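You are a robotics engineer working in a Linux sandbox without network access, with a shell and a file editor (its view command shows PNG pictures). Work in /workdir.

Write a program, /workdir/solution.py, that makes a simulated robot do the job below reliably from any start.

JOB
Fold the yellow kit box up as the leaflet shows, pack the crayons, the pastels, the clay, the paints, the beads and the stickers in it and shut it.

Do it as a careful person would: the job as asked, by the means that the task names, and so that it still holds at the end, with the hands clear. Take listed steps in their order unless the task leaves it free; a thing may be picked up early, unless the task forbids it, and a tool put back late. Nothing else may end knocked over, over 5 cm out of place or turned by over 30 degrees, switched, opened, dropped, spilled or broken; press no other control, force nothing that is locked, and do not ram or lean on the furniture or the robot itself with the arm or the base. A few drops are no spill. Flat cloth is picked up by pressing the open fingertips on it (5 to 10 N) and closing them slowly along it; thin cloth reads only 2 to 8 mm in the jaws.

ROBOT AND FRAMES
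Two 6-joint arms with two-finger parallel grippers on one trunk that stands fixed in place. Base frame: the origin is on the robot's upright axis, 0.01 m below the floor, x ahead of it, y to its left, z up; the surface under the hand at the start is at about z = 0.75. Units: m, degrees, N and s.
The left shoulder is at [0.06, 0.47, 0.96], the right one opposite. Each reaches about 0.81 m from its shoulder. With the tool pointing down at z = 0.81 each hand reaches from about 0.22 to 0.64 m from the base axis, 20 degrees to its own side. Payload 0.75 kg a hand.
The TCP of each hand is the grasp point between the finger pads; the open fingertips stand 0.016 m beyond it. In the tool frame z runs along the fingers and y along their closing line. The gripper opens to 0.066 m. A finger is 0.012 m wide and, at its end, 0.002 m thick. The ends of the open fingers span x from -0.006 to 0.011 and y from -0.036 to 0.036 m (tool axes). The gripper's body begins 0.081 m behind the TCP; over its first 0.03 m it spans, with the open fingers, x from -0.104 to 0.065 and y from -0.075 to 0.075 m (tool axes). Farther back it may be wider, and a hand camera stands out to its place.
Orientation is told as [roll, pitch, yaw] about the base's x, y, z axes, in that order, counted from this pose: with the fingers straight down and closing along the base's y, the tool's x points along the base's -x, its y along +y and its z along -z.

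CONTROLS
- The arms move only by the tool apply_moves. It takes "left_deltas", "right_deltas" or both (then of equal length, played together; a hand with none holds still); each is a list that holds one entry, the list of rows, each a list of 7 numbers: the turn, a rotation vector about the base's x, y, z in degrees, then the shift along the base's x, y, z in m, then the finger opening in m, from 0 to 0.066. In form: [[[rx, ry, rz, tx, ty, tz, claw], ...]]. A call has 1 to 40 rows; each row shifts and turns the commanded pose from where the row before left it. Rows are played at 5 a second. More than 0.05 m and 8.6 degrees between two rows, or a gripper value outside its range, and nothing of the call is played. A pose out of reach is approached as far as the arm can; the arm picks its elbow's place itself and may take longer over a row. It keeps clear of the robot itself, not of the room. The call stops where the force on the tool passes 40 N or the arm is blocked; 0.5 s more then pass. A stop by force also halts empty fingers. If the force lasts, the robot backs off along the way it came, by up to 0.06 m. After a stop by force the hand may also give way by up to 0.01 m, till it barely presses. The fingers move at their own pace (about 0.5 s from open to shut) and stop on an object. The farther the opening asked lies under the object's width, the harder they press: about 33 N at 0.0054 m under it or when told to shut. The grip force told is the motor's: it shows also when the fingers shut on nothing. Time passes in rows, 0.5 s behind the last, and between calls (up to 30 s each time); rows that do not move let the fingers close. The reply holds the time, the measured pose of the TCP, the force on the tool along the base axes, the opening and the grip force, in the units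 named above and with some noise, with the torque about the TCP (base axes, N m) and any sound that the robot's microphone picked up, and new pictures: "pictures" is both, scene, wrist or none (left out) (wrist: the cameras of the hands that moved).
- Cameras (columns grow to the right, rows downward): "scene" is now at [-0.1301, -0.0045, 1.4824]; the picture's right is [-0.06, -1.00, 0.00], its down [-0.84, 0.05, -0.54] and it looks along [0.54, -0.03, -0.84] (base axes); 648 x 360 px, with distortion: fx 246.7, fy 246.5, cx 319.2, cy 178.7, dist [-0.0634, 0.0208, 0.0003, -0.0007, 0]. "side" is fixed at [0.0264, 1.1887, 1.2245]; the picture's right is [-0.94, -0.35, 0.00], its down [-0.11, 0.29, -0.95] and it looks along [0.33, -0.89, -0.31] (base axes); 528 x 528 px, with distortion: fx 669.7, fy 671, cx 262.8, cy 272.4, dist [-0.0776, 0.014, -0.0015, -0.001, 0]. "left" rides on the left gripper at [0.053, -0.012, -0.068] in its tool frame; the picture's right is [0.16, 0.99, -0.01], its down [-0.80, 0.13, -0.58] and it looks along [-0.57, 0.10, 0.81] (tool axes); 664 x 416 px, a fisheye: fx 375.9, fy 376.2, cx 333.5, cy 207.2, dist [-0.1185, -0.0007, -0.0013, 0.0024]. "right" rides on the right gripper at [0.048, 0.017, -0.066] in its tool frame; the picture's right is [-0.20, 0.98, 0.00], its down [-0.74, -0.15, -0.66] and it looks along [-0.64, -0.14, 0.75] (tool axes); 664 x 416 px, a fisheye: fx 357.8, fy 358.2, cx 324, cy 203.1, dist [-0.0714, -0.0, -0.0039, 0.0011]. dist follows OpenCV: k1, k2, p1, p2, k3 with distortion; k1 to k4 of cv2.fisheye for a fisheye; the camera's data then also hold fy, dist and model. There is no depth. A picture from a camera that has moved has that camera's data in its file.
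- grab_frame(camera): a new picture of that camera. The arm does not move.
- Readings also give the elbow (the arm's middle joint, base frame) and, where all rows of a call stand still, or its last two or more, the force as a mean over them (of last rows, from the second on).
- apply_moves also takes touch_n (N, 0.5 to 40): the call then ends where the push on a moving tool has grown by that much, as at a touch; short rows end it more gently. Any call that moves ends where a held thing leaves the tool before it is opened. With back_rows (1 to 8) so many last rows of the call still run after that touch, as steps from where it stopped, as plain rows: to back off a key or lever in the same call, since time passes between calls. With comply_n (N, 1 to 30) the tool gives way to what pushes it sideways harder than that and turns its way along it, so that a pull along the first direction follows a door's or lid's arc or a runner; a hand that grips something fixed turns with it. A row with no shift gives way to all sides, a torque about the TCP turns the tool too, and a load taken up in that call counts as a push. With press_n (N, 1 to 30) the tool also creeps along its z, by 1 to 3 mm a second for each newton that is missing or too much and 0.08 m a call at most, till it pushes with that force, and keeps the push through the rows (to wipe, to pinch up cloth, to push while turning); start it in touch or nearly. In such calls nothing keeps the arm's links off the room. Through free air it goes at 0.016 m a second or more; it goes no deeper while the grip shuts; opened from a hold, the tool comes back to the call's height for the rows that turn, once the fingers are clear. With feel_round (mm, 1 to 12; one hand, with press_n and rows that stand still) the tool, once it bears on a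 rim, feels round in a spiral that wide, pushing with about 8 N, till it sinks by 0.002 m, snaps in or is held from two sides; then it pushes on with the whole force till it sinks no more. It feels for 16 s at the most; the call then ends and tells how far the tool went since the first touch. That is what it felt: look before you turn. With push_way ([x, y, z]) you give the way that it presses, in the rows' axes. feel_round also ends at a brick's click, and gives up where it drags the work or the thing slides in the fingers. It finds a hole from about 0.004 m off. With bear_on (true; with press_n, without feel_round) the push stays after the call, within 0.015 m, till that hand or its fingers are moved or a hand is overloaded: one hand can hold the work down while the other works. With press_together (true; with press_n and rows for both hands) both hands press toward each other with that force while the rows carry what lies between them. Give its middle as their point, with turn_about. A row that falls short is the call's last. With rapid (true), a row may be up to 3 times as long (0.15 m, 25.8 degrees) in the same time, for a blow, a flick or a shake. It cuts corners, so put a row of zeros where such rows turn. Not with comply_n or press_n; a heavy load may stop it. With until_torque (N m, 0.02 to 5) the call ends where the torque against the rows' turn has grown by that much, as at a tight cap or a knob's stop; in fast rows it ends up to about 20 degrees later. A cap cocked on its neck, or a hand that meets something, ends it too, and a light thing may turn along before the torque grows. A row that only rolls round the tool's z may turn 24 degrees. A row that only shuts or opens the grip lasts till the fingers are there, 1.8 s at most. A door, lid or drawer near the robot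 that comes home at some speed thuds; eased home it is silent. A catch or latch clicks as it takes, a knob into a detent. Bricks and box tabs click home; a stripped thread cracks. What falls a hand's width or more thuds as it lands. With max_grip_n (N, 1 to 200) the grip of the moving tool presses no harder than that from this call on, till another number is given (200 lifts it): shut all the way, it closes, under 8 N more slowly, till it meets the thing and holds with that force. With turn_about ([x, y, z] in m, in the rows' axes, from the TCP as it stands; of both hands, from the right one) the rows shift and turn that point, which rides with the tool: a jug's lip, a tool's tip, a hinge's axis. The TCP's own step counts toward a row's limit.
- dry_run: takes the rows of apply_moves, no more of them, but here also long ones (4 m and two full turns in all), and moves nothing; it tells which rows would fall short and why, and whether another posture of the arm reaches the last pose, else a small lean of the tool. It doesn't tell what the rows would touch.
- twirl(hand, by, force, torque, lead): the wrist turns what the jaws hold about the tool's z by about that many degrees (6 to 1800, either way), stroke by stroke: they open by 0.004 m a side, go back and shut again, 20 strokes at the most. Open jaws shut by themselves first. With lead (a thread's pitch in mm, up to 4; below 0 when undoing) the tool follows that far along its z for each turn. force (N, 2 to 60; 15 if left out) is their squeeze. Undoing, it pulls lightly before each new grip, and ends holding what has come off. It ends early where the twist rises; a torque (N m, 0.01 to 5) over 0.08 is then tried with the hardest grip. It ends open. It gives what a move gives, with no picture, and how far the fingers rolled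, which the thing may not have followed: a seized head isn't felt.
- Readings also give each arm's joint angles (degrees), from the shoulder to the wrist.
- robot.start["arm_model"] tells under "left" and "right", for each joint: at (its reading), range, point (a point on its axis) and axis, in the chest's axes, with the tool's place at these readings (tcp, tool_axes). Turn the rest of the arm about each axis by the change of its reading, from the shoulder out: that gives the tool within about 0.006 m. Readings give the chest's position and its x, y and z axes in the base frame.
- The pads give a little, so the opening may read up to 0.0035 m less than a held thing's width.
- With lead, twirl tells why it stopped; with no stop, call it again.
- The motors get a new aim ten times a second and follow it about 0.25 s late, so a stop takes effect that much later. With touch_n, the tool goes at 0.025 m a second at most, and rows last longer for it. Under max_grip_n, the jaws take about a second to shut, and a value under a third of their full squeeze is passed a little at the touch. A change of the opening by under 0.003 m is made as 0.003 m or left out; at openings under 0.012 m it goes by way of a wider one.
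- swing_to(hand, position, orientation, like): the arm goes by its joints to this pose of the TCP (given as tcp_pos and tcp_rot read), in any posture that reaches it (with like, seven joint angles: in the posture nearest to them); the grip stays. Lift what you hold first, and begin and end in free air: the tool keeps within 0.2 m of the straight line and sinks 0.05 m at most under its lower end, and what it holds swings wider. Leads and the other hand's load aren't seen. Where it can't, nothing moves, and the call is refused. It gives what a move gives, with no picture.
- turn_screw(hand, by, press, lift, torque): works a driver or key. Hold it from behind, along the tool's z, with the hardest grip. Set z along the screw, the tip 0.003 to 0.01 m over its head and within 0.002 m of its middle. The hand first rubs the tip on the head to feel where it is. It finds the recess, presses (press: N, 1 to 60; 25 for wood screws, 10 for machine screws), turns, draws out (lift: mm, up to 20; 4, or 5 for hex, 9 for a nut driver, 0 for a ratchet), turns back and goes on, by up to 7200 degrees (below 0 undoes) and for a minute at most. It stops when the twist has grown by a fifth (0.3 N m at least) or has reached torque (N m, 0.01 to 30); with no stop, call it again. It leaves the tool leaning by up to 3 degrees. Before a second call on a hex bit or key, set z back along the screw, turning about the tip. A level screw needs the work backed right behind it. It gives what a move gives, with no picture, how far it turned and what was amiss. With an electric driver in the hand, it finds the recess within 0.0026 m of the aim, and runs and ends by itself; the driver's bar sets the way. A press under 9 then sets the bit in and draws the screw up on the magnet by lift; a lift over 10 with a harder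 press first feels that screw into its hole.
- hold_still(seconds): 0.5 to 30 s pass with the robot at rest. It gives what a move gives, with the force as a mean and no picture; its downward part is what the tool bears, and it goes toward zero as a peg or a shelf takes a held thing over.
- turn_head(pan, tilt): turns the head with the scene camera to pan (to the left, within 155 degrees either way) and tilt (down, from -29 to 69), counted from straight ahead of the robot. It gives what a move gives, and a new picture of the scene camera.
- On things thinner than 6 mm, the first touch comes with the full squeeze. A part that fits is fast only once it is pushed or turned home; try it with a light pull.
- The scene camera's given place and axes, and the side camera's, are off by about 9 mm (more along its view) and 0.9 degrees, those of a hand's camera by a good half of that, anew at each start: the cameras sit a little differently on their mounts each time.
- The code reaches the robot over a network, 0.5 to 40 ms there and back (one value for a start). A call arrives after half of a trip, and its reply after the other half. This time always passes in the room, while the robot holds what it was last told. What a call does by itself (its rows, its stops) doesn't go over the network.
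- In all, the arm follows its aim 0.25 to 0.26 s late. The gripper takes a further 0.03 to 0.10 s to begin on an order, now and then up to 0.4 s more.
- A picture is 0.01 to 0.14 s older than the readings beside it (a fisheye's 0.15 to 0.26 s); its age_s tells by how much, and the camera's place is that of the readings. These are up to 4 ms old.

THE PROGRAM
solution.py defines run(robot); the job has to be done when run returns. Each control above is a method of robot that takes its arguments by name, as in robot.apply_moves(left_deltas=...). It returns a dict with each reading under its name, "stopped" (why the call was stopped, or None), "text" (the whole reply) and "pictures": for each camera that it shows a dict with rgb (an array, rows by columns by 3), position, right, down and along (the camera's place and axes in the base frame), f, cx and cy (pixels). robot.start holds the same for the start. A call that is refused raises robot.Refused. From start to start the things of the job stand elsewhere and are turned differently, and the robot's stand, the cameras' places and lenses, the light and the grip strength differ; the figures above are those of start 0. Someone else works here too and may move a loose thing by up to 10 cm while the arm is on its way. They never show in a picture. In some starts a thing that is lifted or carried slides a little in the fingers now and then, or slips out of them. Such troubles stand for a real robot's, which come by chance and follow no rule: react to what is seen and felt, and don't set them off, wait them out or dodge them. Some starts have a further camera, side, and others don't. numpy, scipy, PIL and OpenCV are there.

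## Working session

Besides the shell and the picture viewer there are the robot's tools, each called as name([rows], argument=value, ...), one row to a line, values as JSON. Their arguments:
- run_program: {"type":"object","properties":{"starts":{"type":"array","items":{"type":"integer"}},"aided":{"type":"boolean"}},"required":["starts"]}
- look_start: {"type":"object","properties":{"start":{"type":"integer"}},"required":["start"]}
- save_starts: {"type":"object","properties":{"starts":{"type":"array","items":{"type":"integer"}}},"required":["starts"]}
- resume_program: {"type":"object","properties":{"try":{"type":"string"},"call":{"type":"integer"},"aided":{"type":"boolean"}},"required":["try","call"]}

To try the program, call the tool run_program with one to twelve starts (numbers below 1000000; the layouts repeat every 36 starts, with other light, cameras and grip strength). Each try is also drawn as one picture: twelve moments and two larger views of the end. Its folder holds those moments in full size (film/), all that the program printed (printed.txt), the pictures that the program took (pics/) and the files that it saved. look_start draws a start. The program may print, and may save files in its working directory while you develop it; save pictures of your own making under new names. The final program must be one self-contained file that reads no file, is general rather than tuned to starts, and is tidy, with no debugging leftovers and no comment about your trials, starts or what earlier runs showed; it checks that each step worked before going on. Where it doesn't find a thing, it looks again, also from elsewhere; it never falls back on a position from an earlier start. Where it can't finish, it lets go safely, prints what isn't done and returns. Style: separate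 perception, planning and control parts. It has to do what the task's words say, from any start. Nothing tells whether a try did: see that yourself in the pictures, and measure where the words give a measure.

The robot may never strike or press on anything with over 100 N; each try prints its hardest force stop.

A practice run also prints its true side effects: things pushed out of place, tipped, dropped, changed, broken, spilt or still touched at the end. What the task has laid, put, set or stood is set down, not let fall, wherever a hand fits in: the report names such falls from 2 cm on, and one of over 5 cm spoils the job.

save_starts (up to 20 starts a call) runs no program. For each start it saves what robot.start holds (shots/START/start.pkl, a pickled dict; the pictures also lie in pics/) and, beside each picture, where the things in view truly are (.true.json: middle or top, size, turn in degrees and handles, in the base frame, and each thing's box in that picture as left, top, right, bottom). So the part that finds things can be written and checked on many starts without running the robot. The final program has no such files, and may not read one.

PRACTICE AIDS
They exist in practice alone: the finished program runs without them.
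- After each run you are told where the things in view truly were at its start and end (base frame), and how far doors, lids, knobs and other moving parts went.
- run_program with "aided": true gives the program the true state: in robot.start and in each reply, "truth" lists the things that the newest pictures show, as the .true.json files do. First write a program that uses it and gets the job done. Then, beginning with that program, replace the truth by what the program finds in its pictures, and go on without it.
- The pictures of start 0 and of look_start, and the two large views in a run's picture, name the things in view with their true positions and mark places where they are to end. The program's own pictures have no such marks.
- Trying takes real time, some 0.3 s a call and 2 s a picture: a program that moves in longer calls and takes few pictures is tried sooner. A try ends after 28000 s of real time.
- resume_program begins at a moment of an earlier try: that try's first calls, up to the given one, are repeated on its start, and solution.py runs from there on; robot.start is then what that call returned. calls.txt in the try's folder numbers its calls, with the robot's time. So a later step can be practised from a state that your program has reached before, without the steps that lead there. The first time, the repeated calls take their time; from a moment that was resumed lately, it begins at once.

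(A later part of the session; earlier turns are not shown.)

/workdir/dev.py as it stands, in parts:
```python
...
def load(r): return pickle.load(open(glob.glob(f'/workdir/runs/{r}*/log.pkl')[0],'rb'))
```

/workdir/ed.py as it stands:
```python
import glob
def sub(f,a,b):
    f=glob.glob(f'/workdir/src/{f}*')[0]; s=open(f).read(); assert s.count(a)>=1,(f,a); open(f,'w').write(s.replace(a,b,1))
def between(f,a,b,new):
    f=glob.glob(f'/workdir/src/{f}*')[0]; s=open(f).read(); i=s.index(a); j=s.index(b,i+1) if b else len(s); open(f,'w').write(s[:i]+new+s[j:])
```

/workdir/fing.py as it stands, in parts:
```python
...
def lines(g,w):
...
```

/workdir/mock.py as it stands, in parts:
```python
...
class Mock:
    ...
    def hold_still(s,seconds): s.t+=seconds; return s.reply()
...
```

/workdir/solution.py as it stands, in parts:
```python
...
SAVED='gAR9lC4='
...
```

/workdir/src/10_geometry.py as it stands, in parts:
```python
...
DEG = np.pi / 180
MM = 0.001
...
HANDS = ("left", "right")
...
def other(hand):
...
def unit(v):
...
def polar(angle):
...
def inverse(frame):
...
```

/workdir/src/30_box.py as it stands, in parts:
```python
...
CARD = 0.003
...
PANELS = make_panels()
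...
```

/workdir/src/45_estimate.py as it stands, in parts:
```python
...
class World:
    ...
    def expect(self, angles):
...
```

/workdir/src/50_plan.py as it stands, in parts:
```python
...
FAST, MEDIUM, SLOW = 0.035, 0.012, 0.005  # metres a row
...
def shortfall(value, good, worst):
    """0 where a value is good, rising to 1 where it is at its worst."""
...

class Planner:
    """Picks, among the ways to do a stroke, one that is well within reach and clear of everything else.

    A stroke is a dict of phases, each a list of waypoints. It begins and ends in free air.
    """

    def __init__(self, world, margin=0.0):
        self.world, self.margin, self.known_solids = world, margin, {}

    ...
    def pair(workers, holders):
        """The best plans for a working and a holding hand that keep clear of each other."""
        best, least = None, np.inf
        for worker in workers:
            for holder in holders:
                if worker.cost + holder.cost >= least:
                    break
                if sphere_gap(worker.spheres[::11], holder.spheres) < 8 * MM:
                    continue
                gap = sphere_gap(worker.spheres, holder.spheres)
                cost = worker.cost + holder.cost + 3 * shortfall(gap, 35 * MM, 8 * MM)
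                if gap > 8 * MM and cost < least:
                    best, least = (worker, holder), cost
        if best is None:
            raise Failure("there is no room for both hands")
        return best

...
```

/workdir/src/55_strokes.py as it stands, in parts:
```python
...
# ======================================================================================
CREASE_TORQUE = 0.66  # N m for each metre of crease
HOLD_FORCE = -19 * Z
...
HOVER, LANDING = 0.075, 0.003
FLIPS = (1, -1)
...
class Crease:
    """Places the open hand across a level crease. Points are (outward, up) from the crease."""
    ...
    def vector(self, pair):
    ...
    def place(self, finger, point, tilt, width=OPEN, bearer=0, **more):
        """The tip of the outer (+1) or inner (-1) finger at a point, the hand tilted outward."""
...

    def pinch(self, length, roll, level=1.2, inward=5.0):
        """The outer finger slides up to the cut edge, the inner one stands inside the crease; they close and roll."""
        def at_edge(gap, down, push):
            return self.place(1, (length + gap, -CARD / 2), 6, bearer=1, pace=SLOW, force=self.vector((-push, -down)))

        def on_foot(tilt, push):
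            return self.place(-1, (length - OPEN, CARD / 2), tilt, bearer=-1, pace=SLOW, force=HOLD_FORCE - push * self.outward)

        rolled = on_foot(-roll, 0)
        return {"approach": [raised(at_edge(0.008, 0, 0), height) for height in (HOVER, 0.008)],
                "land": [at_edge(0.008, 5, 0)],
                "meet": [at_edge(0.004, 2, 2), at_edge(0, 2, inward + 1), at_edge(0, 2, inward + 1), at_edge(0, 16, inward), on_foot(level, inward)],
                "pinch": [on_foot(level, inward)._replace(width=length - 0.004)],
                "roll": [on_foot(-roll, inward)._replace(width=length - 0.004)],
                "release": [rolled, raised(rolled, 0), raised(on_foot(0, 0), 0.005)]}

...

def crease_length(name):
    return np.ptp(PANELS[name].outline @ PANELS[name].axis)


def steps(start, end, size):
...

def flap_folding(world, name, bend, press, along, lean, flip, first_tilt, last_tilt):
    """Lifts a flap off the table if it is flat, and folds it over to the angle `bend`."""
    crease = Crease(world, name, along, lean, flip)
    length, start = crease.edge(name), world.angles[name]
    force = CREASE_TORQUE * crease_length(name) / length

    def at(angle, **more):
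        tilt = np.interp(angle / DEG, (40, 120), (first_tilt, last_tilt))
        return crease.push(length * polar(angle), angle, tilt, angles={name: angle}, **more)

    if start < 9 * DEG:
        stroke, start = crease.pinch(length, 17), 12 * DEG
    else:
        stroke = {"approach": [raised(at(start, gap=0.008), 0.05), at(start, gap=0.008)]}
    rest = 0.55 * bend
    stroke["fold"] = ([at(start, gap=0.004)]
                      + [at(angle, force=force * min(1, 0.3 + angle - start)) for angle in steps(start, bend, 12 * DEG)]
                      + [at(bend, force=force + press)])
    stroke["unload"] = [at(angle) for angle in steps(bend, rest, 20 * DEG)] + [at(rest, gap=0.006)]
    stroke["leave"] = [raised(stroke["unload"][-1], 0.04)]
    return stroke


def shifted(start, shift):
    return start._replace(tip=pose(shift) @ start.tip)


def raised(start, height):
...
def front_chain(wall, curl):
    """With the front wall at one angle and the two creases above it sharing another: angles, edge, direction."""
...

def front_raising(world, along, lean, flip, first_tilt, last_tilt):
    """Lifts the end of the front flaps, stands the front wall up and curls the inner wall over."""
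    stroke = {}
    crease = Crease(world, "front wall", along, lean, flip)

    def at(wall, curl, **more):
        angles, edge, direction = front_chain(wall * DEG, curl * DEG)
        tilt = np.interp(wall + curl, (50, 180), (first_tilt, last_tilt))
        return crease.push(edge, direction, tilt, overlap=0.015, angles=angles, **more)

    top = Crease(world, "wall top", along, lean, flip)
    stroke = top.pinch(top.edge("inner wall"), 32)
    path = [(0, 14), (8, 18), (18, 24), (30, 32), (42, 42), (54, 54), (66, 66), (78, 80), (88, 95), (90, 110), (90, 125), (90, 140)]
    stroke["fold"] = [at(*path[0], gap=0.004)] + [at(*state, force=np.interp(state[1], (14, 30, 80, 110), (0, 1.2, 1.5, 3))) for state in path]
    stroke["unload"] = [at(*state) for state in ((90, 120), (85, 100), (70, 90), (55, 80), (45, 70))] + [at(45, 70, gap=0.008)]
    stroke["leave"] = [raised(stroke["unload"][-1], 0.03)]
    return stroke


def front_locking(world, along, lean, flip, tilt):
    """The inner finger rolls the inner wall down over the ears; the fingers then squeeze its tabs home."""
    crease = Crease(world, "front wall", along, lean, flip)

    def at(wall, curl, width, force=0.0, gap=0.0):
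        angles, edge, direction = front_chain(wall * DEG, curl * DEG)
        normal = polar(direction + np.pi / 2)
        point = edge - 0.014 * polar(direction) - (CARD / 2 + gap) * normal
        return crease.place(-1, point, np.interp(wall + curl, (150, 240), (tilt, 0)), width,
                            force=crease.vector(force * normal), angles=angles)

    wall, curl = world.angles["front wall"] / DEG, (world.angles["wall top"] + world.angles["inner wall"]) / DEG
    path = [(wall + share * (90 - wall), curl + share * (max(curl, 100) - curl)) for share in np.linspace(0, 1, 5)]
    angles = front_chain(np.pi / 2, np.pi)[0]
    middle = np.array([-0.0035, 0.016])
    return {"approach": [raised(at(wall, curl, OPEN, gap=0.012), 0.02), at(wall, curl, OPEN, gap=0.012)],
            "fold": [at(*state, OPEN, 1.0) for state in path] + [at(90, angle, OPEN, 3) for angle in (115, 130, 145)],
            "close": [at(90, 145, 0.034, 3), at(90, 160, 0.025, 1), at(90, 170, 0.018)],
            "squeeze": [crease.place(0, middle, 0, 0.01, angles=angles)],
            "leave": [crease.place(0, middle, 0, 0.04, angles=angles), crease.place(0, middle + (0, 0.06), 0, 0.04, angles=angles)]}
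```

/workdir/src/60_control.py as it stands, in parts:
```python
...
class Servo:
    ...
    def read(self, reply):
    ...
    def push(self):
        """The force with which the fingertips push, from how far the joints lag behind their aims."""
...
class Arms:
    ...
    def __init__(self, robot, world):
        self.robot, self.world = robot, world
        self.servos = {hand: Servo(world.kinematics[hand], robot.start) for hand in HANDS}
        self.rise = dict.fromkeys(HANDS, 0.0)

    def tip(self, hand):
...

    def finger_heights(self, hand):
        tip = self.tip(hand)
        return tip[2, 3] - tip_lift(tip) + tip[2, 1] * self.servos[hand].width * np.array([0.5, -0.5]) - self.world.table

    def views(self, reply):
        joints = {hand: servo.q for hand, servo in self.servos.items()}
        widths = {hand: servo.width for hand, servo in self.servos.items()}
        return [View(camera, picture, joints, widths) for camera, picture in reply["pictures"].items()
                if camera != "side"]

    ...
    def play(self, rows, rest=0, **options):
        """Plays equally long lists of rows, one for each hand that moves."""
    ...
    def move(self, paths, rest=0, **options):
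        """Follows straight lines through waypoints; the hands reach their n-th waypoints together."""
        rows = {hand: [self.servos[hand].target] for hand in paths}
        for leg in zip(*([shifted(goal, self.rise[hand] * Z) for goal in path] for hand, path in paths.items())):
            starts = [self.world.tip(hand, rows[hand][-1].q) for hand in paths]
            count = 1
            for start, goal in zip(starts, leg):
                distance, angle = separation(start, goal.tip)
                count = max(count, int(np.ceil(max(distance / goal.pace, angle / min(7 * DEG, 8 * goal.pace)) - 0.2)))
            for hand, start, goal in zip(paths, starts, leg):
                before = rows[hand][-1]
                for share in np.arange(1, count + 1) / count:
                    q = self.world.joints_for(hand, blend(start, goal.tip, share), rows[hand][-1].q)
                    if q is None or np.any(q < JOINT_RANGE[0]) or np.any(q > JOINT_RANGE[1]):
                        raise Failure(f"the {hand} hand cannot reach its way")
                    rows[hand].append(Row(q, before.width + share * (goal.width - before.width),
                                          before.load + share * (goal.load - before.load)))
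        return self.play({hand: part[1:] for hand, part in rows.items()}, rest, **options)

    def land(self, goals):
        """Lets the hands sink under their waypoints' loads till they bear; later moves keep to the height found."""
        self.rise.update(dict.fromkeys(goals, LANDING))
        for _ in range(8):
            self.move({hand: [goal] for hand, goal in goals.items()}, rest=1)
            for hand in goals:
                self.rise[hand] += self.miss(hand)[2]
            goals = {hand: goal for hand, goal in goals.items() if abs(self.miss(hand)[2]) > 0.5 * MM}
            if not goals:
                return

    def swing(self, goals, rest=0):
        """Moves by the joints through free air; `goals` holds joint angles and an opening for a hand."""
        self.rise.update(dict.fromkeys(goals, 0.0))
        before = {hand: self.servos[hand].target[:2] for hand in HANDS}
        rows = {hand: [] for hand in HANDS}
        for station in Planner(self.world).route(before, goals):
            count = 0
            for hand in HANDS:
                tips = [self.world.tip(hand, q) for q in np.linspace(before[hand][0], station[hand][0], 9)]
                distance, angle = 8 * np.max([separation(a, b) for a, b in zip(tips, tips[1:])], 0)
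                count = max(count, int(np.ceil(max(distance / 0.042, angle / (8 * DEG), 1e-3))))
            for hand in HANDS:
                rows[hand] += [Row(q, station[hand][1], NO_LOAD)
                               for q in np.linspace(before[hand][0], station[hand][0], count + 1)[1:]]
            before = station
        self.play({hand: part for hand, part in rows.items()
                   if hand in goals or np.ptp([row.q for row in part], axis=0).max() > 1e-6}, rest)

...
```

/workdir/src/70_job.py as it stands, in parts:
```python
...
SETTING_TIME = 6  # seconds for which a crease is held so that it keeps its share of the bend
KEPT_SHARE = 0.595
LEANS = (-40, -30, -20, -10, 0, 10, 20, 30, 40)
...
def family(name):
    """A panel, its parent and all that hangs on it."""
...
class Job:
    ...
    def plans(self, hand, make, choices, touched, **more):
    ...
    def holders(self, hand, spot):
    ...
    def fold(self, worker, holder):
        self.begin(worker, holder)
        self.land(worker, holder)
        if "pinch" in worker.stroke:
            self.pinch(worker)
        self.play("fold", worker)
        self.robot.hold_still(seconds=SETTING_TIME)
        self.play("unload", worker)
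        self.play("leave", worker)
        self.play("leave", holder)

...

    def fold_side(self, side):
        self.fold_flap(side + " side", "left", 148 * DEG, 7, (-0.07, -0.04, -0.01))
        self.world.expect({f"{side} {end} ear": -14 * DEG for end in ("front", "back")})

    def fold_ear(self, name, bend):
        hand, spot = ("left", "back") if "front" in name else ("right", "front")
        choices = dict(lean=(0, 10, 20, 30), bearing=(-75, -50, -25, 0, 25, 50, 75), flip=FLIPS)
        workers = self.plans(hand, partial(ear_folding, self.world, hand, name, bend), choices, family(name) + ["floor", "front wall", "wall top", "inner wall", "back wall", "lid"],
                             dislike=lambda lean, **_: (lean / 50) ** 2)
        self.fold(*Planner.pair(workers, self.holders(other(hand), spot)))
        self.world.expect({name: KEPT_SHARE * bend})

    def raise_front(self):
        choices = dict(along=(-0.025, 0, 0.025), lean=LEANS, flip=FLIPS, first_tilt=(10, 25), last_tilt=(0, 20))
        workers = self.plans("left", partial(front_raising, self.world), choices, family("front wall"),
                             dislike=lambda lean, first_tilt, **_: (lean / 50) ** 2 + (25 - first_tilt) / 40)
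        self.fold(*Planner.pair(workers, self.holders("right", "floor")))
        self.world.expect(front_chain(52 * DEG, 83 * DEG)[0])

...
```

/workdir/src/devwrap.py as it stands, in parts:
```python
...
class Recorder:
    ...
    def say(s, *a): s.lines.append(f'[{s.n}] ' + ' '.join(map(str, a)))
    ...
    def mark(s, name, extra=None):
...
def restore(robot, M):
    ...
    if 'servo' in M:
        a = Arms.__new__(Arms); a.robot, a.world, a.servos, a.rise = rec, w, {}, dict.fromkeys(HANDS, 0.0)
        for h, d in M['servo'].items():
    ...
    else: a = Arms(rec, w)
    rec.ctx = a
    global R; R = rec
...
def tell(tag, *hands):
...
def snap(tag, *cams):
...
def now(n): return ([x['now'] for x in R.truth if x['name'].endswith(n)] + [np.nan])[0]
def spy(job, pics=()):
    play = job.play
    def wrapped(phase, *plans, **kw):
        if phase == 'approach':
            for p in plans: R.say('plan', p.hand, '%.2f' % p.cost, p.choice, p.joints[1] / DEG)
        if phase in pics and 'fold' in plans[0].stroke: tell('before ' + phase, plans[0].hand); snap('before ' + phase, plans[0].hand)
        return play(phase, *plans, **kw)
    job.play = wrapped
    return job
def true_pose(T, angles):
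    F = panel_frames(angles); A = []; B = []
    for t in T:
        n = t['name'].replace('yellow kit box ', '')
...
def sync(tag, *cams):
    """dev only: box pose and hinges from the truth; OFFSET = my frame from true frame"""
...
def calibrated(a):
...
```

run_program(starts=[2,3,6,9], aided=true)

```text
start 2: the program ran to its end; ended at 186 s after 141 calls; force stops 0; side effects: none; picture: runs/027_start2/film.png
truly, at the start (base frame, m): yellow kit box middle [0.41, 0.113, 0.738], turned -176.0 degrees; crayons middle [0.263, 0.439, 0.745], turned -94.0 degrees; yellow kit box inside top [0.41, 0.112, 0.739], turned -176.0 degrees; pastels middle [0.6, -0.34, 0.746], turned 26.0 degrees; clay middle [0.386, -0.341, 0.747], turned -25.0 degrees; paints middle [0.466, -0.4, 0.746], turned 159.0 degrees; beads middle [0.695, 0.271, 0.748], turned 13.0 degrees; stickers middle [0.306, 0.334, 0.744], turned 11.0 degrees; yellow kit box front wall middle [0.401, 0.23, 0.738], turned to -0.0 degrees (shut 90.0, open 0.0); yellow kit box wall top middle [0.399, 0.258, 0.738], turned to -0.0 degrees (shut 90.0, open 0.0); yellow kit box inner wall middle [0.397, 0.286, 0.738], turned to 0.0 degrees (shut 90.0, open 0.0); yellow kit box right front ear middle [0.28, 0.221, 0.738], turned to -0.0 degrees (shut 90.0, open 0.0); yellow kit box right lid wing middle [0.316, -0.126, 0.738], turned to 0.0 degrees (shut 90.0, open 0.0); yellow kit box right side middle [0.288, 0.104, 0.738], turned to 0.0 degrees (shut 90.0, open 0.0); yellow kit box lid middle [0.427, -0.114, 0.738], turned to 0.0 degrees (shut 90.0, open 0.0); yellow kit box left front ear middle [0.522, 0.239, 0.738], turned to -0.0 degrees (shut 90.0, open 0.0)
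truly, at the end (base frame, m): yellow kit box middle [0.401, 0.117, 0.738], turned -172.0 degrees; crayons middle [0.263, 0.439, 0.745], turned -94.0 degrees; yellow kit box inside top [0.401, 0.115, 0.74], turned -172.0 degrees; pastels middle [0.6, -0.34, 0.746], turned 26.0 degrees; clay middle [0.386, -0.341, 0.747], turned -25.0 degrees; paints middle [0.466, -0.4, 0.746], turned 159.0 degrees; beads middle [0.695, 0.271, 0.748], turned 13.0 degrees; stickers middle [0.306, 0.334, 0.744], turned 11.0 degrees; yellow kit box right lid wing middle [0.323, -0.128, 0.738], turned to 0.9 degrees (shut 90.0, open 0.0); yellow kit box lid middle [0.433, -0.109, 0.738], turned to 0.0 degrees (shut 90.0, open 0.0); yellow kit box back wall middle [0.418, 0.001, 0.738], turned to -0.0 degrees (shut 90.0, open 0.0); yellow kit box right back ear middle [0.297, -0.015, 0.738], turned to 0.0 degrees (shut 90.0, open 0.0); yellow kit box lid flap middle [0.448, -0.215, 0.738], turned to 0.0 degrees (shut 90.0, open 0.0); yellow kit box left lid wing middle [0.544, -0.097, 0.74], turned to 4.9 degrees (shut 90.0, open 0.0); yellow kit box left back ear middle [0.538, 0.019, 0.739], turned to 0.0 degrees (shut 90.0, open 0.0); yellow kit box right side middle [0.281, 0.1, 0.738], turned to 0.0 degrees (shut 90.0, open 0.0)
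truly, parts that move: yellow kit box front wall turns from 90 (shut) to 0 (open) degrees: -0 at the start, -0 to -0 on the way, 0 at the end; yellow kit box wall top turns from 90 (shut) to 0 (open) degrees: -0 at the start, -0 to -0 on the way, -0 at the end; yellow kit box inner wall turns from 90 (shut) to 0 (open) degrees: 0 at the start, 0 to 0 on the way, -0 at the end; yellow kit box right front ear turns from 90 (shut) to 0 (open) degrees: -0 at the start, -0 to -0 on the way, -0 at the end; yellow kit box right lid wing turns from 90 (shut) to 0 (open) degrees: 0 at the start, 0 to 6.9 on the way, 0.9 at the end; yellow kit box right side turns from 90 (shut) to 0 (open) degrees: 0 at the start, 0 to 0 on the way, 0 at the end; yellow kit box lid turns from 90 (shut) to 0 (open) degrees: 0 at the start, 0 to 0.1 on the way, 0 at the end; yellow kit box left front ear turns from 90 (shut) to 0 (open) degrees: -0 at the start, -0 to -0 on the way, 0 at the end

start 3: the program ran to its end; ended at 118 s after 74 calls; force stops 0; side effects: none; picture: runs/027_start3/film.png
truly, at the start (base frame, m): yellow kit box middle [0.436, -0.042, 0.743], turned -158.0 degrees; crayons middle [0.553, -0.574, 0.751], turned -6.0 degrees; yellow kit box inside top [0.437, -0.044, 0.744], turned -158.0 degrees; pastels middle [0.519, 0.263, 0.75], turned 11.0 degrees; clay middle [0.581, -0.473, 0.751], turned 167.0 degrees; paints middle [0.617, 0.191, 0.75], turned -61.0 degrees; beads middle [0.331, -0.421, 0.751], turned 158.0 degrees; stickers middle [0.401, 0.407, 0.749], turned -26.0 degrees; yellow kit box front wall middle [0.394, 0.066, 0.743], turned to -0.0 degrees (shut 90.0, open 0.0); yellow kit box wall top middle [0.383, 0.093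, 0.743], turned to -0.0 degrees (shut 90.0, open 0.0); yellow kit box inner wall middle [0.373, 0.119, 0.743], turned to 0.0 degrees (shut 90.0, open 0.0); yellow kit box right front ear middle [0.28, 0.022, 0.743], turned to -0.0 degrees (shut 90.0, open 0.0); yellow kit box right back ear middle [0.366, -0.195, 0.743], turned to 0.0 degrees (shut 90.0, open 0.0); yellow kit box right side middle [0.323, -0.087, 0.743], turned to 0.0 degrees (shut 90.0, open 0.0); yellow kit box right lid wing middle [0.418, -0.299, 0.743], turned to 0.0 degrees (shut 90.0, open 0.0); yellow kit box back wall middle [0.479, -0.151, 0.743], turned to -0.0 degrees (shut 90.0, open 0.0)
truly, at the end (base frame, m): yellow kit box middle [0.438, -0.041, 0.743], turned -158.0 degrees; crayons middle [0.553, -0.574, 0.751], turned -6.0 degrees; yellow kit box inside top [0.439, -0.042, 0.744], turned -158.0 degrees; pastels middle [0.519, 0.263, 0.75], turned 11.0 degrees; clay middle [0.581, -0.473, 0.751], turned 167.0 degrees; paints middle [0.617, 0.191, 0.75], turned -61.0 degrees; beads middle [0.331, -0.421, 0.751], turned 158.0 degrees; stickers middle [0.401, 0.407, 0.749], turned -26.0 degrees; yellow kit box left front ear middle [0.508, 0.113, 0.745], turned to 0.2 degrees (shut 90.0, open 0.0); yellow kit box left side middle [0.551, 0.004, 0.745], turned to 4.5 degrees (shut 90.0, open 0.0); yellow kit box right side middle [0.325, -0.085, 0.743], turned to 0.0 degrees (shut 90.0, open 0.0); yellow kit box back wall middle [0.481, -0.149, 0.743], turned to -0.0 degrees (shut 90.0, open 0.0); yellow kit box right back ear middle [0.368, -0.193, 0.743], turned to 0.0 degrees (shut 90.0, open 0.0); yellow kit box front wall middle [0.395, 0.068, 0.743], turned to 0.1 degrees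 (shut 90.0, open 0.0); yellow kit box wall top middle [0.385, 0.094, 0.743], turned to -0.0 degrees (shut 90.0, open 0.0); yellow kit box inner wall middle [0.374, 0.12, 0.743], turned to -0.0 degrees (shut 90.0, open 0.0)
truly, parts that move: yellow kit box front wall turns from 90 (shut) to 0 (open) degrees: -0 at the start, -0 to 0.1 on the way, 0.1 at the end; yellow kit box wall top turns from 90 (shut) to 0 (open) degrees: -0 at the start, -0 to -0 on the way, -0 at the end; yellow kit box inner wall turns from 90 (shut) to 0 (open) degrees: 0 at the start, 0 to 0 on the way, -0 at the end; yellow kit box right front ear turns from 90 (shut) to 0 (open) degrees: -0 at the start, -0 to -0 on the way, 0 at the end; yellow kit box right back ear turns from 90 (shut) to 0 (open) degrees: 0 at the start, 0 to 0 on the way, 0 at the end; yellow kit box right side turns from 90 (shut) to 0 (open) degrees: 0 at the start, 0 to 14.5 on the way, 0 at the end; yellow kit box right lid wing turns from 90 (shut) to 0 (open) degrees: 0 at the start, 0 to 0 on the way, 0 at the end; yellow kit box back wall turns from 90 (shut) to 0 (open) degrees: -0 at the start, -0 to 0.9 on the way, -0 at the end

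start 6: the program ran to its end; ended at 205 s after 153 calls; force stops 1, the hardest at 40 N; side effects: none; picture: runs/027_start6/film.png
truly, at the start (base frame, m): yellow kit box middle [0.433, 0.084, 0.734], turned -176.0 degrees; crayons middle [0.448, -0.46, 0.742], turned -70.0 degrees; yellow kit box inside top [0.433, 0.082, 0.735], turned -176.0 degrees; pastels middle [0.462, -0.325, 0.742], turned 140.0 degrees; clay middle [0.295, 0.402, 0.743], turned -90.0 degrees; paints middle [0.407, 0.31, 0.742], turned 13.0 degrees; beads middle [0.553, 0.304, 0.743], turned 27.0 degrees; stickers middle [0.283, -0.303, 0.74], turned 9.0 degrees; yellow kit box right lid wing middle [0.338, -0.155, 0.734], turned to 0.0 degrees (shut 90.0, open 0.0); yellow kit box right side middle [0.312, 0.075, 0.734], turned to 0.0 degrees (shut 90.0, open 0.0); yellow kit box right front ear middle [0.304, 0.193, 0.734], turned to -0.0 degrees (shut 90.0, open 0.0); yellow kit box right back ear middle [0.32, -0.041, 0.734], turned to 0.0 degrees (shut 90.0, open 0.0); yellow kit box front wall middle [0.425, 0.2, 0.734], turned to -0.0 degrees (shut 90.0, open 0.0); yellow kit box lid middle [0.449, -0.144, 0.734], turned to 0.0 degrees (shut 90.0, open 0.0); yellow kit box wall top middle [0.423, 0.229, 0.734], turned to -0.0 degrees (shut 90.0, open 0.0); yellow kit box inner wall middle [0.421, 0.256, 0.734], turned to 0.0 degrees (shut 90.0, open 0.0)
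truly, at the end (base frame, m): yellow kit box middle [0.427, 0.088, 0.734], turned -174.0 degrees; crayons middle [0.448, -0.46, 0.742], turned -70.0 degrees; yellow kit box inside top [0.427, 0.086, 0.735], turned -174.0 degrees; pastels middle [0.462, -0.325, 0.742], turned 140.0 degrees; clay middle [0.295, 0.402, 0.743], turned -90.0 degrees; paints middle [0.407, 0.31, 0.742], turned 13.0 degrees; beads middle [0.553, 0.304, 0.743], turned 27.0 degrees; stickers middle [0.283, -0.303, 0.74], turned 9.0 degrees; yellow kit box right lid wing middle [0.341, -0.155, 0.734], turned to 0.7 degrees (shut 90.0, open 0.0); yellow kit box back wall middle [0.439, -0.028, 0.734], turned to -0.0 degrees (shut 90.0, open 0.0); yellow kit box lid middle [0.452, -0.139, 0.734], turned to 0.0 degrees (shut 90.0, open 0.0); yellow kit box right back ear middle [0.319, -0.041, 0.736], turned to 0.0 degrees (shut 90.0, open 0.0); yellow kit box lid flap middle [0.463, -0.245, 0.734], turned to 0.0 degrees (shut 90.0, open 0.0); yellow kit box left lid wing middle [0.563, -0.13, 0.734], turned to 0.1 degrees (shut 90.0, open 0.0); yellow kit box left back ear middle [0.56, -0.014, 0.734], turned to 0.3 degrees (shut 90.0, open 0.0); yellow kit box right side middle [0.306, 0.075, 0.736], turned to 4.1 degrees (shut 90.0, open 0.0)
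truly, parts that move: yellow kit box right lid wing turns from 90 (shut) to 0 (open) degrees: 0 at the start, 0 to 5.5 on the way, 0.7 at the end; yellow kit box right side turns from 90 (shut) to 0 (open) degrees: 0 at the start, 0 to 19.8 on the way, 4.1 at the end; yellow kit box right front ear turns from 90 (shut) to 0 (open) degrees: -0 at the start, -0 to -0 on the way, 0 at the end; yellow kit box right back ear turns from 90 (shut) to 0 (open) degrees: 0 at the start, 0 to 0 on the way, 0 at the end; yellow kit box front wall turns from 90 (shut) to 0 (open) degrees: -0 at the start, -0 to -0 on the way, 0 at the end; yellow kit box lid turns from 90 (shut) to 0 (open) degrees: 0 at the start, 0 to 0.1 on the way, 0 at the end; yellow kit box wall top turns from 90 (shut) to 0 (open) degrees: -0 at the start, -0 to -0 on the way, 0 at the end; yellow kit box inner wall turns from 90 (shut) to 0 (open) degrees: 0 at the start, 0 to 0 on the way, 0 at the end

start 9: the program ran to its end; ended at 194 s after 143 calls; force stops 0; side effects: none; picture: runs/027_start9/film.png
truly, at the start (base frame, m): yellow kit box middle [0.421, 0.06, 0.745], turned -173.0 degrees; crayons middle [0.346, -0.393, 0.752], turned -129.0 degrees; yellow kit box inside top [0.421, 0.058, 0.746], turned -173.0 degrees; pastels middle [0.629, -0.228, 0.753], turned -126.0 degrees; clay middle [0.633, -0.349, 0.754], turned -35.0 degrees; paints middle [0.657, 0.436, 0.753], turned -178.0 degrees; beads middle [0.622, 0.316, 0.754], turned -177.0 degrees; stickers middle [0.562, 0.41, 0.751], turned 159.0 degrees; yellow kit box right front ear middle [0.286, 0.161, 0.745], turned to -0.0 degrees (shut 90.0, open 0.0); yellow kit box front wall middle [0.407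, 0.176, 0.745], turned to -0.0 degrees (shut 90.0, open 0.0); yellow kit box wall top middle [0.403, 0.204, 0.745], turned to -0.0 degrees (shut 90.0, open 0.0); yellow kit box right side middle [0.3, 0.045, 0.745], turned to 0.0 degrees (shut 90.0, open 0.0); yellow kit box inner wall middle [0.4, 0.232, 0.745], turned to 0.0 degrees (shut 90.0, open 0.0); yellow kit box left front ear middle [0.527, 0.191, 0.745], turned to -0.0 degrees (shut 90.0, open 0.0); yellow kit box right back ear middle [0.315, -0.071, 0.745], turned to 0.0 degrees (shut 90.0, open 0.0); yellow kit box left side middle [0.542, 0.075, 0.745], turned to 0.0 degrees (shut 90.0, open 0.0)
truly, at the end (base frame, m): yellow kit box middle [0.413, 0.065, 0.745], turned -170.0 degrees; crayons middle [0.346, -0.393, 0.752], turned -129.0 degrees; yellow kit box inside top [0.413, 0.063, 0.747], turned -170.0 degrees; pastels middle [0.629, -0.228, 0.753], turned -126.0 degrees; clay middle [0.633, -0.349, 0.754], turned -35.0 degrees; paints middle [0.657, 0.436, 0.753], turned -178.0 degrees; beads middle [0.622, 0.316, 0.754], turned -177.0 degrees; stickers middle [0.562, 0.41, 0.751], turned 159.0 degrees; yellow kit box right lid wing middle [0.342, -0.182, 0.745], turned to 0.3 degrees (shut 90.0, open 0.0); yellow kit box back wall middle [0.433, -0.05, 0.745], turned to -0.0 degrees (shut 90.0, open 0.0); yellow kit box lid middle [0.451, -0.16, 0.745], turned to 0.0 degrees (shut 90.0, open 0.0); yellow kit box right back ear middle [0.313, -0.07, 0.746], turned to 0.0 degrees (shut 90.0, open 0.0); yellow kit box lid flap middle [0.47, -0.266, 0.745], turned to 0.0 degrees (shut 90.0, open 0.0); yellow kit box left lid wing middle [0.562, -0.145, 0.745], turned to 0.1 degrees (shut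 90.0, open 0.0); yellow kit box left back ear middle [0.552, -0.029, 0.746], turned to 0.0 degrees (shut 90.0, open 0.0); yellow kit box right side middle [0.293, 0.044, 0.746], turned to 3.0 degrees (shut 90.0, open 0.0)
truly, parts that move: yellow kit box right front ear turns from 90 (shut) to 0 (open) degrees: -0 at the start, -0 to -0 on the way, 0 at the end; yellow kit box front wall turns from 90 (shut) to 0 (open) degrees: -0 at the start, -0 to -0 on the way, 0 at the end; yellow kit box wall top turns from 90 (shut) to 0 (open) degrees: -0 at the start, -0 to -0 on the way, -0 at the end; yellow kit box right side turns from 90 (shut) to 0 (open) degrees: 0 at the start, 0 to 17.5 on the way, 3 at the end; yellow kit box inner wall turns from 90 (shut) to 0 (open) degrees: 0 at the start, 0 to 0 on the way, -0 at the end; yellow kit box left front ear turns from 90 (shut) to 0 (open) degrees: -0 at the start, -0 to -0 on the way, 0 at the end; yellow kit box right back ear turns from 90 (shut) to 0 (open) degrees: 0 at the start, 0 to 0 on the way, 0 at the end; yellow kit box left side turns from 90 (shut) to 0 (open) degrees: 0 at the start, 0 to 18 on the way, 2.8 at the end
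```

```bash
cd /workdir && for d in runs/027_*; do echo "== $d"; tail -n +4 $d/say.txt | grep -v '!' | cut -c1-400; done
```

```text
== runs/027_start2
[52] ls | t10 [-20, 1] m 0.0(z0.3) j 3.5(z3.4) b 0.9(z0.2) m 0.9(z0.3) p 10.5(z9.0) o 18.5(z15.6) r3.0
[75] llw | t10 [30, 1] m 0.0(z0.2) j 3.9(z3.3) b 1.0(z-0.1) m 1.0(z0.1) p 11.2(z8.2) o 22.1(z15.8) r4.9
[141] rlw | t15 [0, 1] m 0.0(z1.3) j 1.9(z2.9) b 1.4(z0.6) m 1.1(z1.0) p 6.9(z5.5) o 0.0(z20.0) r0.0 | t25 [40, -1] m 0.1(z2.3) j 0.1(z8.2) b 0.1(z1.1) m 0.2(z2.1) p 1.2(z12.2) o 1.2(z21.0) r1.2 | t35 [40, -1] m 0.1(z2.0) j 0.7(z2.7) b 1.1(z1.3) m 0.7(z2.3) p 0.9(z11.6) o 0.9(z20.2) r0.9
== runs/027_start3
[53] rs | t15 [0, -1] m -0.0(z0.9) j 1.2(z2.2) b 1.3(z0.8) m 1.3(z1.1) p 7.4(z6.8) o 14.5(z14.8) r0.0
[74] ls | t10 [-30, 1] m -0.0(z0.0) j 3.8(z3.9) b 0.9(z0.3) m 0.8(z0.1) p 11.1(z9.2) o 21.1(z17.9) r4.5
== runs/027_start6
[53] rs | t15 [10, -1] m -0.0(z0.7) j 2.3(z2.6) b 1.3(z0.4) m 1.2(z0.4) p 7.0(z5.5) o 19.8(z17.1) r4.1
[100] ls | t10 [-30, -1] m -0.0(z0.4) j 6.4(z6.0) b 0.4(z0.7) m 0.3(z0.3) p -0.0(z12.1) o -0.0(z20.4) r0.0 | t18 [-40, 1] m -0.0(z0.6) j 7.0(z6.6) b 0.3(z0.6) m 0.2(z0.3) p -0.0(z12.4) o -0.0(z23.1) r0.0
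[153] rlw | t15 [0, -1] m 0.1(z1.5) j 2.6(z3.2) b 1.4(z0.6) m 1.3(z2.0) p 5.5(z5.1) o 0.4(z20.8) r0.4 | t25 [0, 1] m 1.0(z1.9) j 1.1(z8.6) b 1.1(z0.7) m 1.9(z2.0) p 0.7(z13.0) o 0.7(z22.6) r0.7 | t35 [0, 1] stopped in row 4 (right hand): the force on the to r0.7
== runs/027_start9
[52] rs | t15 [40, -1] m -0.0(z0.4) j 3.9(z4.2) b 1.0(z0.8) m 1.0(z0.4) p 8.0(z7.0) o 17.5(z15.5) r3.0
[74] ls | t10 [-20, -1] m 0.0(z0.7) j 4.6(z5.2) b 0.8(z0.6) m 0.8(z0.7) p 9.7(z9.0) o 18.0(z16.3) r2.8
[143] rlw | t15 [0, -1] m 0.2(z2.2) j 0.6(z3.6) b 0.1(z0.5) m 0.1(z2.0) p 3.5(z5.9) o 0.1(z19.6) r0.1 | t25 [0, 1] m 0.4(z2.6) j 0.3(z8.6) b 0.3(z1.0) m 0.5(z2.1) p 0.4(z12.6) o 0.4(z21.8) r0.4 | t35 [0, 1] m 0.1(z3.8) j 0.3(z8.8) b 0.3(z1.4) m 0.1(z4.0) p 0.3(z13.1) o 0.3(z21.0) r0.3
```

```bash
cd /workdir
python3 - <<'E'
from ed import *
import re
s=open('src/60_control.py').read()
s=s.replace("self.rise = dict.fromkeys(HANDS, 0.0)","self.offsets = dict.fromkeys(HANDS, 0 * Z)").replace("self.rise[hand] * Z","self.offsets[hand]").replace("self.rise.update(dict.fromkeys(goals, LANDING))","self.offsets.update(dict.fromkeys(goals, LANDING * Z))")
s=s.replace("self.rise[hand] += self.miss(hand)[2]","self.offsets[hand] = self.offsets[hand] + self.miss(hand) * Z").replace("self.rise.update(dict.fromkeys(goals, 0.0))","self.offsets.update(dict.fromkeys(goals, 0 * Z))")
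open('src/60_control.py','w').write(s)
between('60','    def finger_heights','    def views','')
sub('devwrap','a.rise = rec, w, {}, dict.fromkeys(HANDS, 0.0)','a.offsets = rec, w, {}, dict.fromkeys(HANDS, 0 * Z)')
between('55','    def pinch','def crease_length','''    def push(self, edge, direction, tilt, force=0.0, squeeze=0.0, gap=0.0, overlap=0.011, **more):
        """The outer finger behind a panel that ends at `edge` and runs at the angle `direction`.

        `force` acts across the panel and `squeeze` along it.
        """
        face, normal = max(direction, (84.5 - tilt) * DEG), polar(direction + np.pi / 2)
        point = edge - CARD / 2 * normal - overlap * polar(face) - gap * polar(face + np.pi / 2)
        point[1] = max(point[1], -MM)
        return self.place(1, point, tilt, bearer=1, force=self.vector(force * normal - squeeze * polar(direction)), **more)

    def prying(self, length, tilt, jog):
        """The outer finger slides along the table to a cut edge and jogs it up, to get under it the next time."""
        def at(gap, height, down, push):
            return self.place(1, (length + gap, height - MM), tilt, bearer=1, pace=SLOW, force=self.vector((-push, -down)))

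        return {"approach": [raised(at(0.008, 0, 0, 0), height) for height in (HOVER, 0.008)],
                "land": [at(0.008, 0, 5, 0)],
                "wedge": [at(0.003, 0, 7, 3), at(0, 0, 7, 5.5), at(0, 0, 7, 7), at(0, 0, 7, 7)],
                "jog": [at(0, 0, 0, 4.5), at(0, jog, -1, 4.5), at(0, jog, -1, 4.5)],
                "back": [at(0, jog, 0, 1.5), at(0.006, jog, 0, 0), at(0.006, jog, 0, 0), at(0.006, 0, 0, 0), at(0.006, 0, 7, 0)]}


''')
between('55','def flap_folding','def shifted','''def flap_folding(world, name, bend, press, along, lean, flip, first_tilt, last_tilt):
    """Pries a flap off the table if it is flat, and folds it over to the angle `bend`."""
    crease = Crease(world, name, along, lean, flip)
    length, start = crease.edge(name), max(world.angles[name], 0)

    def at(angle, loaded=False, press=0.0, gap=0.0):
        turned = (angle - start) / DEG
        force = loaded * np.interp(turned, *CREASE_TORQUE) * crease_length(name) / length
        squeeze = loaded * np.interp(angle / DEG, (18, 55), (6, 0))
        overlap = min(length * np.sin(start) + np.interp(turned, (30, 70), (0.0015, 0.011)), 0.011)
        return crease.push(length * polar(angle), angle, np.interp(angle / DEG, (40, 120), (first_tilt, last_tilt)),
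                           force + press, squeeze, gap, overlap, pace=SLOW if turned < 40 else MEDIUM, angles={name: angle})

    if start < 15 * DEG:
        stroke = crease.prying(length, first_tilt, 3.5 * MM)
    else:
        stroke = {"approach": [raised(at(start, gap=0.008), 0.05), at(start, gap=0.008)]}
    rest = 0.55 * bend
    stroke["lift"] = [at(start + angle * DEG, True) for angle in (0, 7, 14, 21, 28)]
    stroke["fold"] = [at(angle, True) for angle in steps(start + 36 * DEG, bend, 11 * DEG)] + [at(bend, True, press)]
    stroke["unload"] = [at(angle) for angle in steps(bend, rest, 20 * DEG)] + [at(rest, gap=0.006)]
    stroke["leave"] = [raised(stroke["unload"][-1], 0.04)]
    return stroke


''')
sub('55','CREASE_TORQUE = 0.66  # N m for each metre of crease','CREASE_TORQUE = (0, 14, 28, 70), (0.1, 1.2, 1.3, 0.75)  # degrees of bend, N m for each metre of crease')
between('55','def front_raising','def front_locking','''def front_raising(world, along, lean, flip, first_tilt, last_tilt):
    """Pries up the end of the front flaps, stands the front wall up and curls the inner wall over."""
    crease = Crease(world, "front wall", along, lean, flip)

    def at(wall, curl, force=0.0, gap=0.0):
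        angles, edge, direction = front_chain(wall * DEG, curl * DEG)
        squeeze = np.interp(wall + curl, (18, 50), (4.5, 0)) if force else 0
        return crease.push(edge, direction, np.interp(wall + curl, (50, 180), (first_tilt, last_tilt)), force, squeeze, gap,
                           np.interp(wall + curl, (30, 70), (0.003, 0.015)), angles=angles)

    stroke = crease.prying(crease.edge("inner wall"), first_tilt, 0.01)
    stroke["lift"] = [at(*state) for state in ((0, 0, 0.2), (3, 3, 0.5), (7, 7, 1.1), (12, 11, 2), (18, 13, 2.3))]
    stroke["fold"] = ([at(wall, 12, 1.8) for wall in range(28, 89, 12)]
                      + [at(90, curl, force) for curl, force in ((30, 5), (50, 6), (70, 5), (90, 4), (110, 4), (125, 4), (140, 4))])
    stroke["unload"] = [at(*state) for state in ((90, 120), (85, 100), (70, 90), (55, 80), (45, 70))] + [at(45, 70, gap=0.008)]
    stroke["leave"] = [raised(stroke["unload"][-1], 0.03)]
    return stroke


''')
sub('50','''                cost = worker.cost + holder.cost + 3 * shortfall(gap, 35 * MM, 8 * MM)
''','''                cost = worker.cost + holder.cost + 3 * shortfall(gap, 35 * MM, 8 * MM) + (twist(worker, holder) / 0.8) ** 2
''')
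sub('50','''class Planner:''','''def twist(worker, holder):
    """The greatest torque with which the working hand turns the box about the holding one."""
    pivot = holder.stroke["hold"][0].tip[:3, 3]
    levers, forces = np.array([(point.tip[:3, 3] - pivot, point.load[:3]) for phase in worker.stroke.values()
                               for point in phase]).transpose(1, 0, 2)
    return np.abs(np.cross(levers, forces)[:, 2]).max()


class Planner:''')
between('70','    def pinch','    def fold_side','''    def work(self, phase, worker, holder, **options):
        """The holding hand leans against what the working hand does."""
        hold, path = holder.stroke["hold"][0], worker.stroke.get(phase)
        if path:
            bracing = [hold._replace(load=hold.load - point.load * [0.5, 0.5, 0, 0, 0, 0]) for point in path]
            return self.arms.move({worker.hand: path, holder.hand: bracing}, **options)

    def pry(self, worker, holder):
        hand, edge = worker.hand, worker.stroke["wedge"][-1]
        inward = unit(edge.load[:3] * [1, 1, 0])
        for _ in range(3):
            self.work("wedge", worker, holder)
            miss = self.arms.miss(hand)
            self.arms.offsets[hand] = self.arms.offsets[hand] + np.clip(miss @ inward, -2 * MM, 5 * MM) * inward
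            self.work("jog", worker, holder)
            self.work("back", worker, holder)
            if miss[2] < 0.8 * MM:
                break
        self.work("wedge", worker, holder)

    def fold(self, worker, holder):
        self.begin(worker, holder)
        self.land(worker, holder)
        if "wedge" in worker.stroke:
            self.pry(worker, holder)
        self.work("lift", worker, holder)
        self.work("fold", worker, holder)
        self.robot.hold_still(seconds=SETTING_TIME)
        self.work("unload", worker, holder)
        self.play("leave", worker)
        self.play("leave", holder)

    def fold_flap(self, name, hand, bend, press, alongs):
        choices = dict(along=alongs, lean=LEANS, flip=FLIPS, first_tilt=(11,), last_tilt=(-20, 0, 20))
        workers = self.plans(hand, partial(flap_folding, self.world, name, bend, press), choices, family(name),
                             dislike=lambda lean, **_: (lean / 50) ** 2)
        self.fold(*Planner.pair(workers, self.holders(other(hand), PANELS[name].parent)))
        self.world.expect({name: KEPT_SHARE * bend})

''')
sub('70','first_tilt=(10, 25), last_tilt=(0, 20)','first_tilt=(12,), last_tilt=(0, 20)')
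sub('70','lambda lean, first_tilt, **_: (lean / 50) ** 2 + (25 - first_tilt) / 40','lambda lean, **_: (lean / 50) ** 2')
between('devwrap','def spy','def true_pose','''def spy(job, pics=()):
    work, begin = job.work, job.begin
    def wrapped(phase, W, H, **kw):
        r = work(phase, W, H, **kw)
        if phase in pics and phase in W.stroke: tell(phase, W.hand); snap(phase, W.hand)
        if phase in ('wedge', 'jog'): R.lines[-1] += ' %s%s' % (phase[0], inverse(job.world.box)[:3, :3] @ job.arms.miss(W.hand) / MM)
        return r
    def begun(*plans):
        R.say('plan', *['%s %.2f %s' % (p.hand[0], p.cost, list(p.choice.values())) for p in plans]); return begin(*plans)
    job.work, job.begin = wrapped, begun
    return job
''')
sub('70','''        self.play("fold", worker)
        self.play("close", worker, max_grip_n=25)''','''        self.work("fold", worker, holder)
        self.work("close", worker, holder, max_grip_n=25)''')
E
cat > src/e7.py <<'E'
def experiment(a, w):
    j = spy(Job(a), ('lift', 'fold', 'close'))
    S = [('cal', lambda: calibrated(a), 'lid', -9), ('s1', lambda: j.fold_side('left'), 'left side', 60), ('s2', lambda: j.fold_side('right'), 'right side', 60),
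         ('e1', lambda: j.fold_ear('left front ear', 135 * DEG), 'left front ear', 50), ('e2', lambda: j.fold_ear('right front ear', 135 * DEG), 'right front ear', 50),
         ('f1', j.raise_front, 'front wall', 30), ('f2', j.lock_front, 'front wall', 80)]
    done = pickle.loads(base64.b64decode(SAVED)).get('name'); k = [s[0] for s in S].index(done) + 1 if done else 0
    for tag, f, n, least in S[k:]:
        f(); sync(tag, 'left', 'right'); R.mark(tag)
        if w.angles[n] < least * DEG: break
    snap('end', 'scene')
E
python3 build.py e7.py && for i in 9 2 6; do python3 mock.py $i; done; grep plan /tmp/mock/say.txt | cut -c1-100
```

```text
ok time 243 calls 109 pics 39
ok time 241 calls 110 pics 39
ERROR ^^^^^^^^^^^^^^^^^^^^^^^^^^^^^^^^^^^^^^^^^^^^^^^
  File "solution.py", line 1413, in fold_flap
    self.fold(*Planner.pair(workers, self.holders(other(hand), PANELS[name].parent)))
               ~~~~~~~~~~~~^^^^^^^^^^^^^^^^^^^^^^^^^^^^^^^^^^^^^^^^^^^^^^^^^^^^^^^^^
  File "solution.py", line 856, in pair
    raise Failure("there is no room for both hands")
Failure: there is no room for both hands

 time 69 calls 17 pics 16
```

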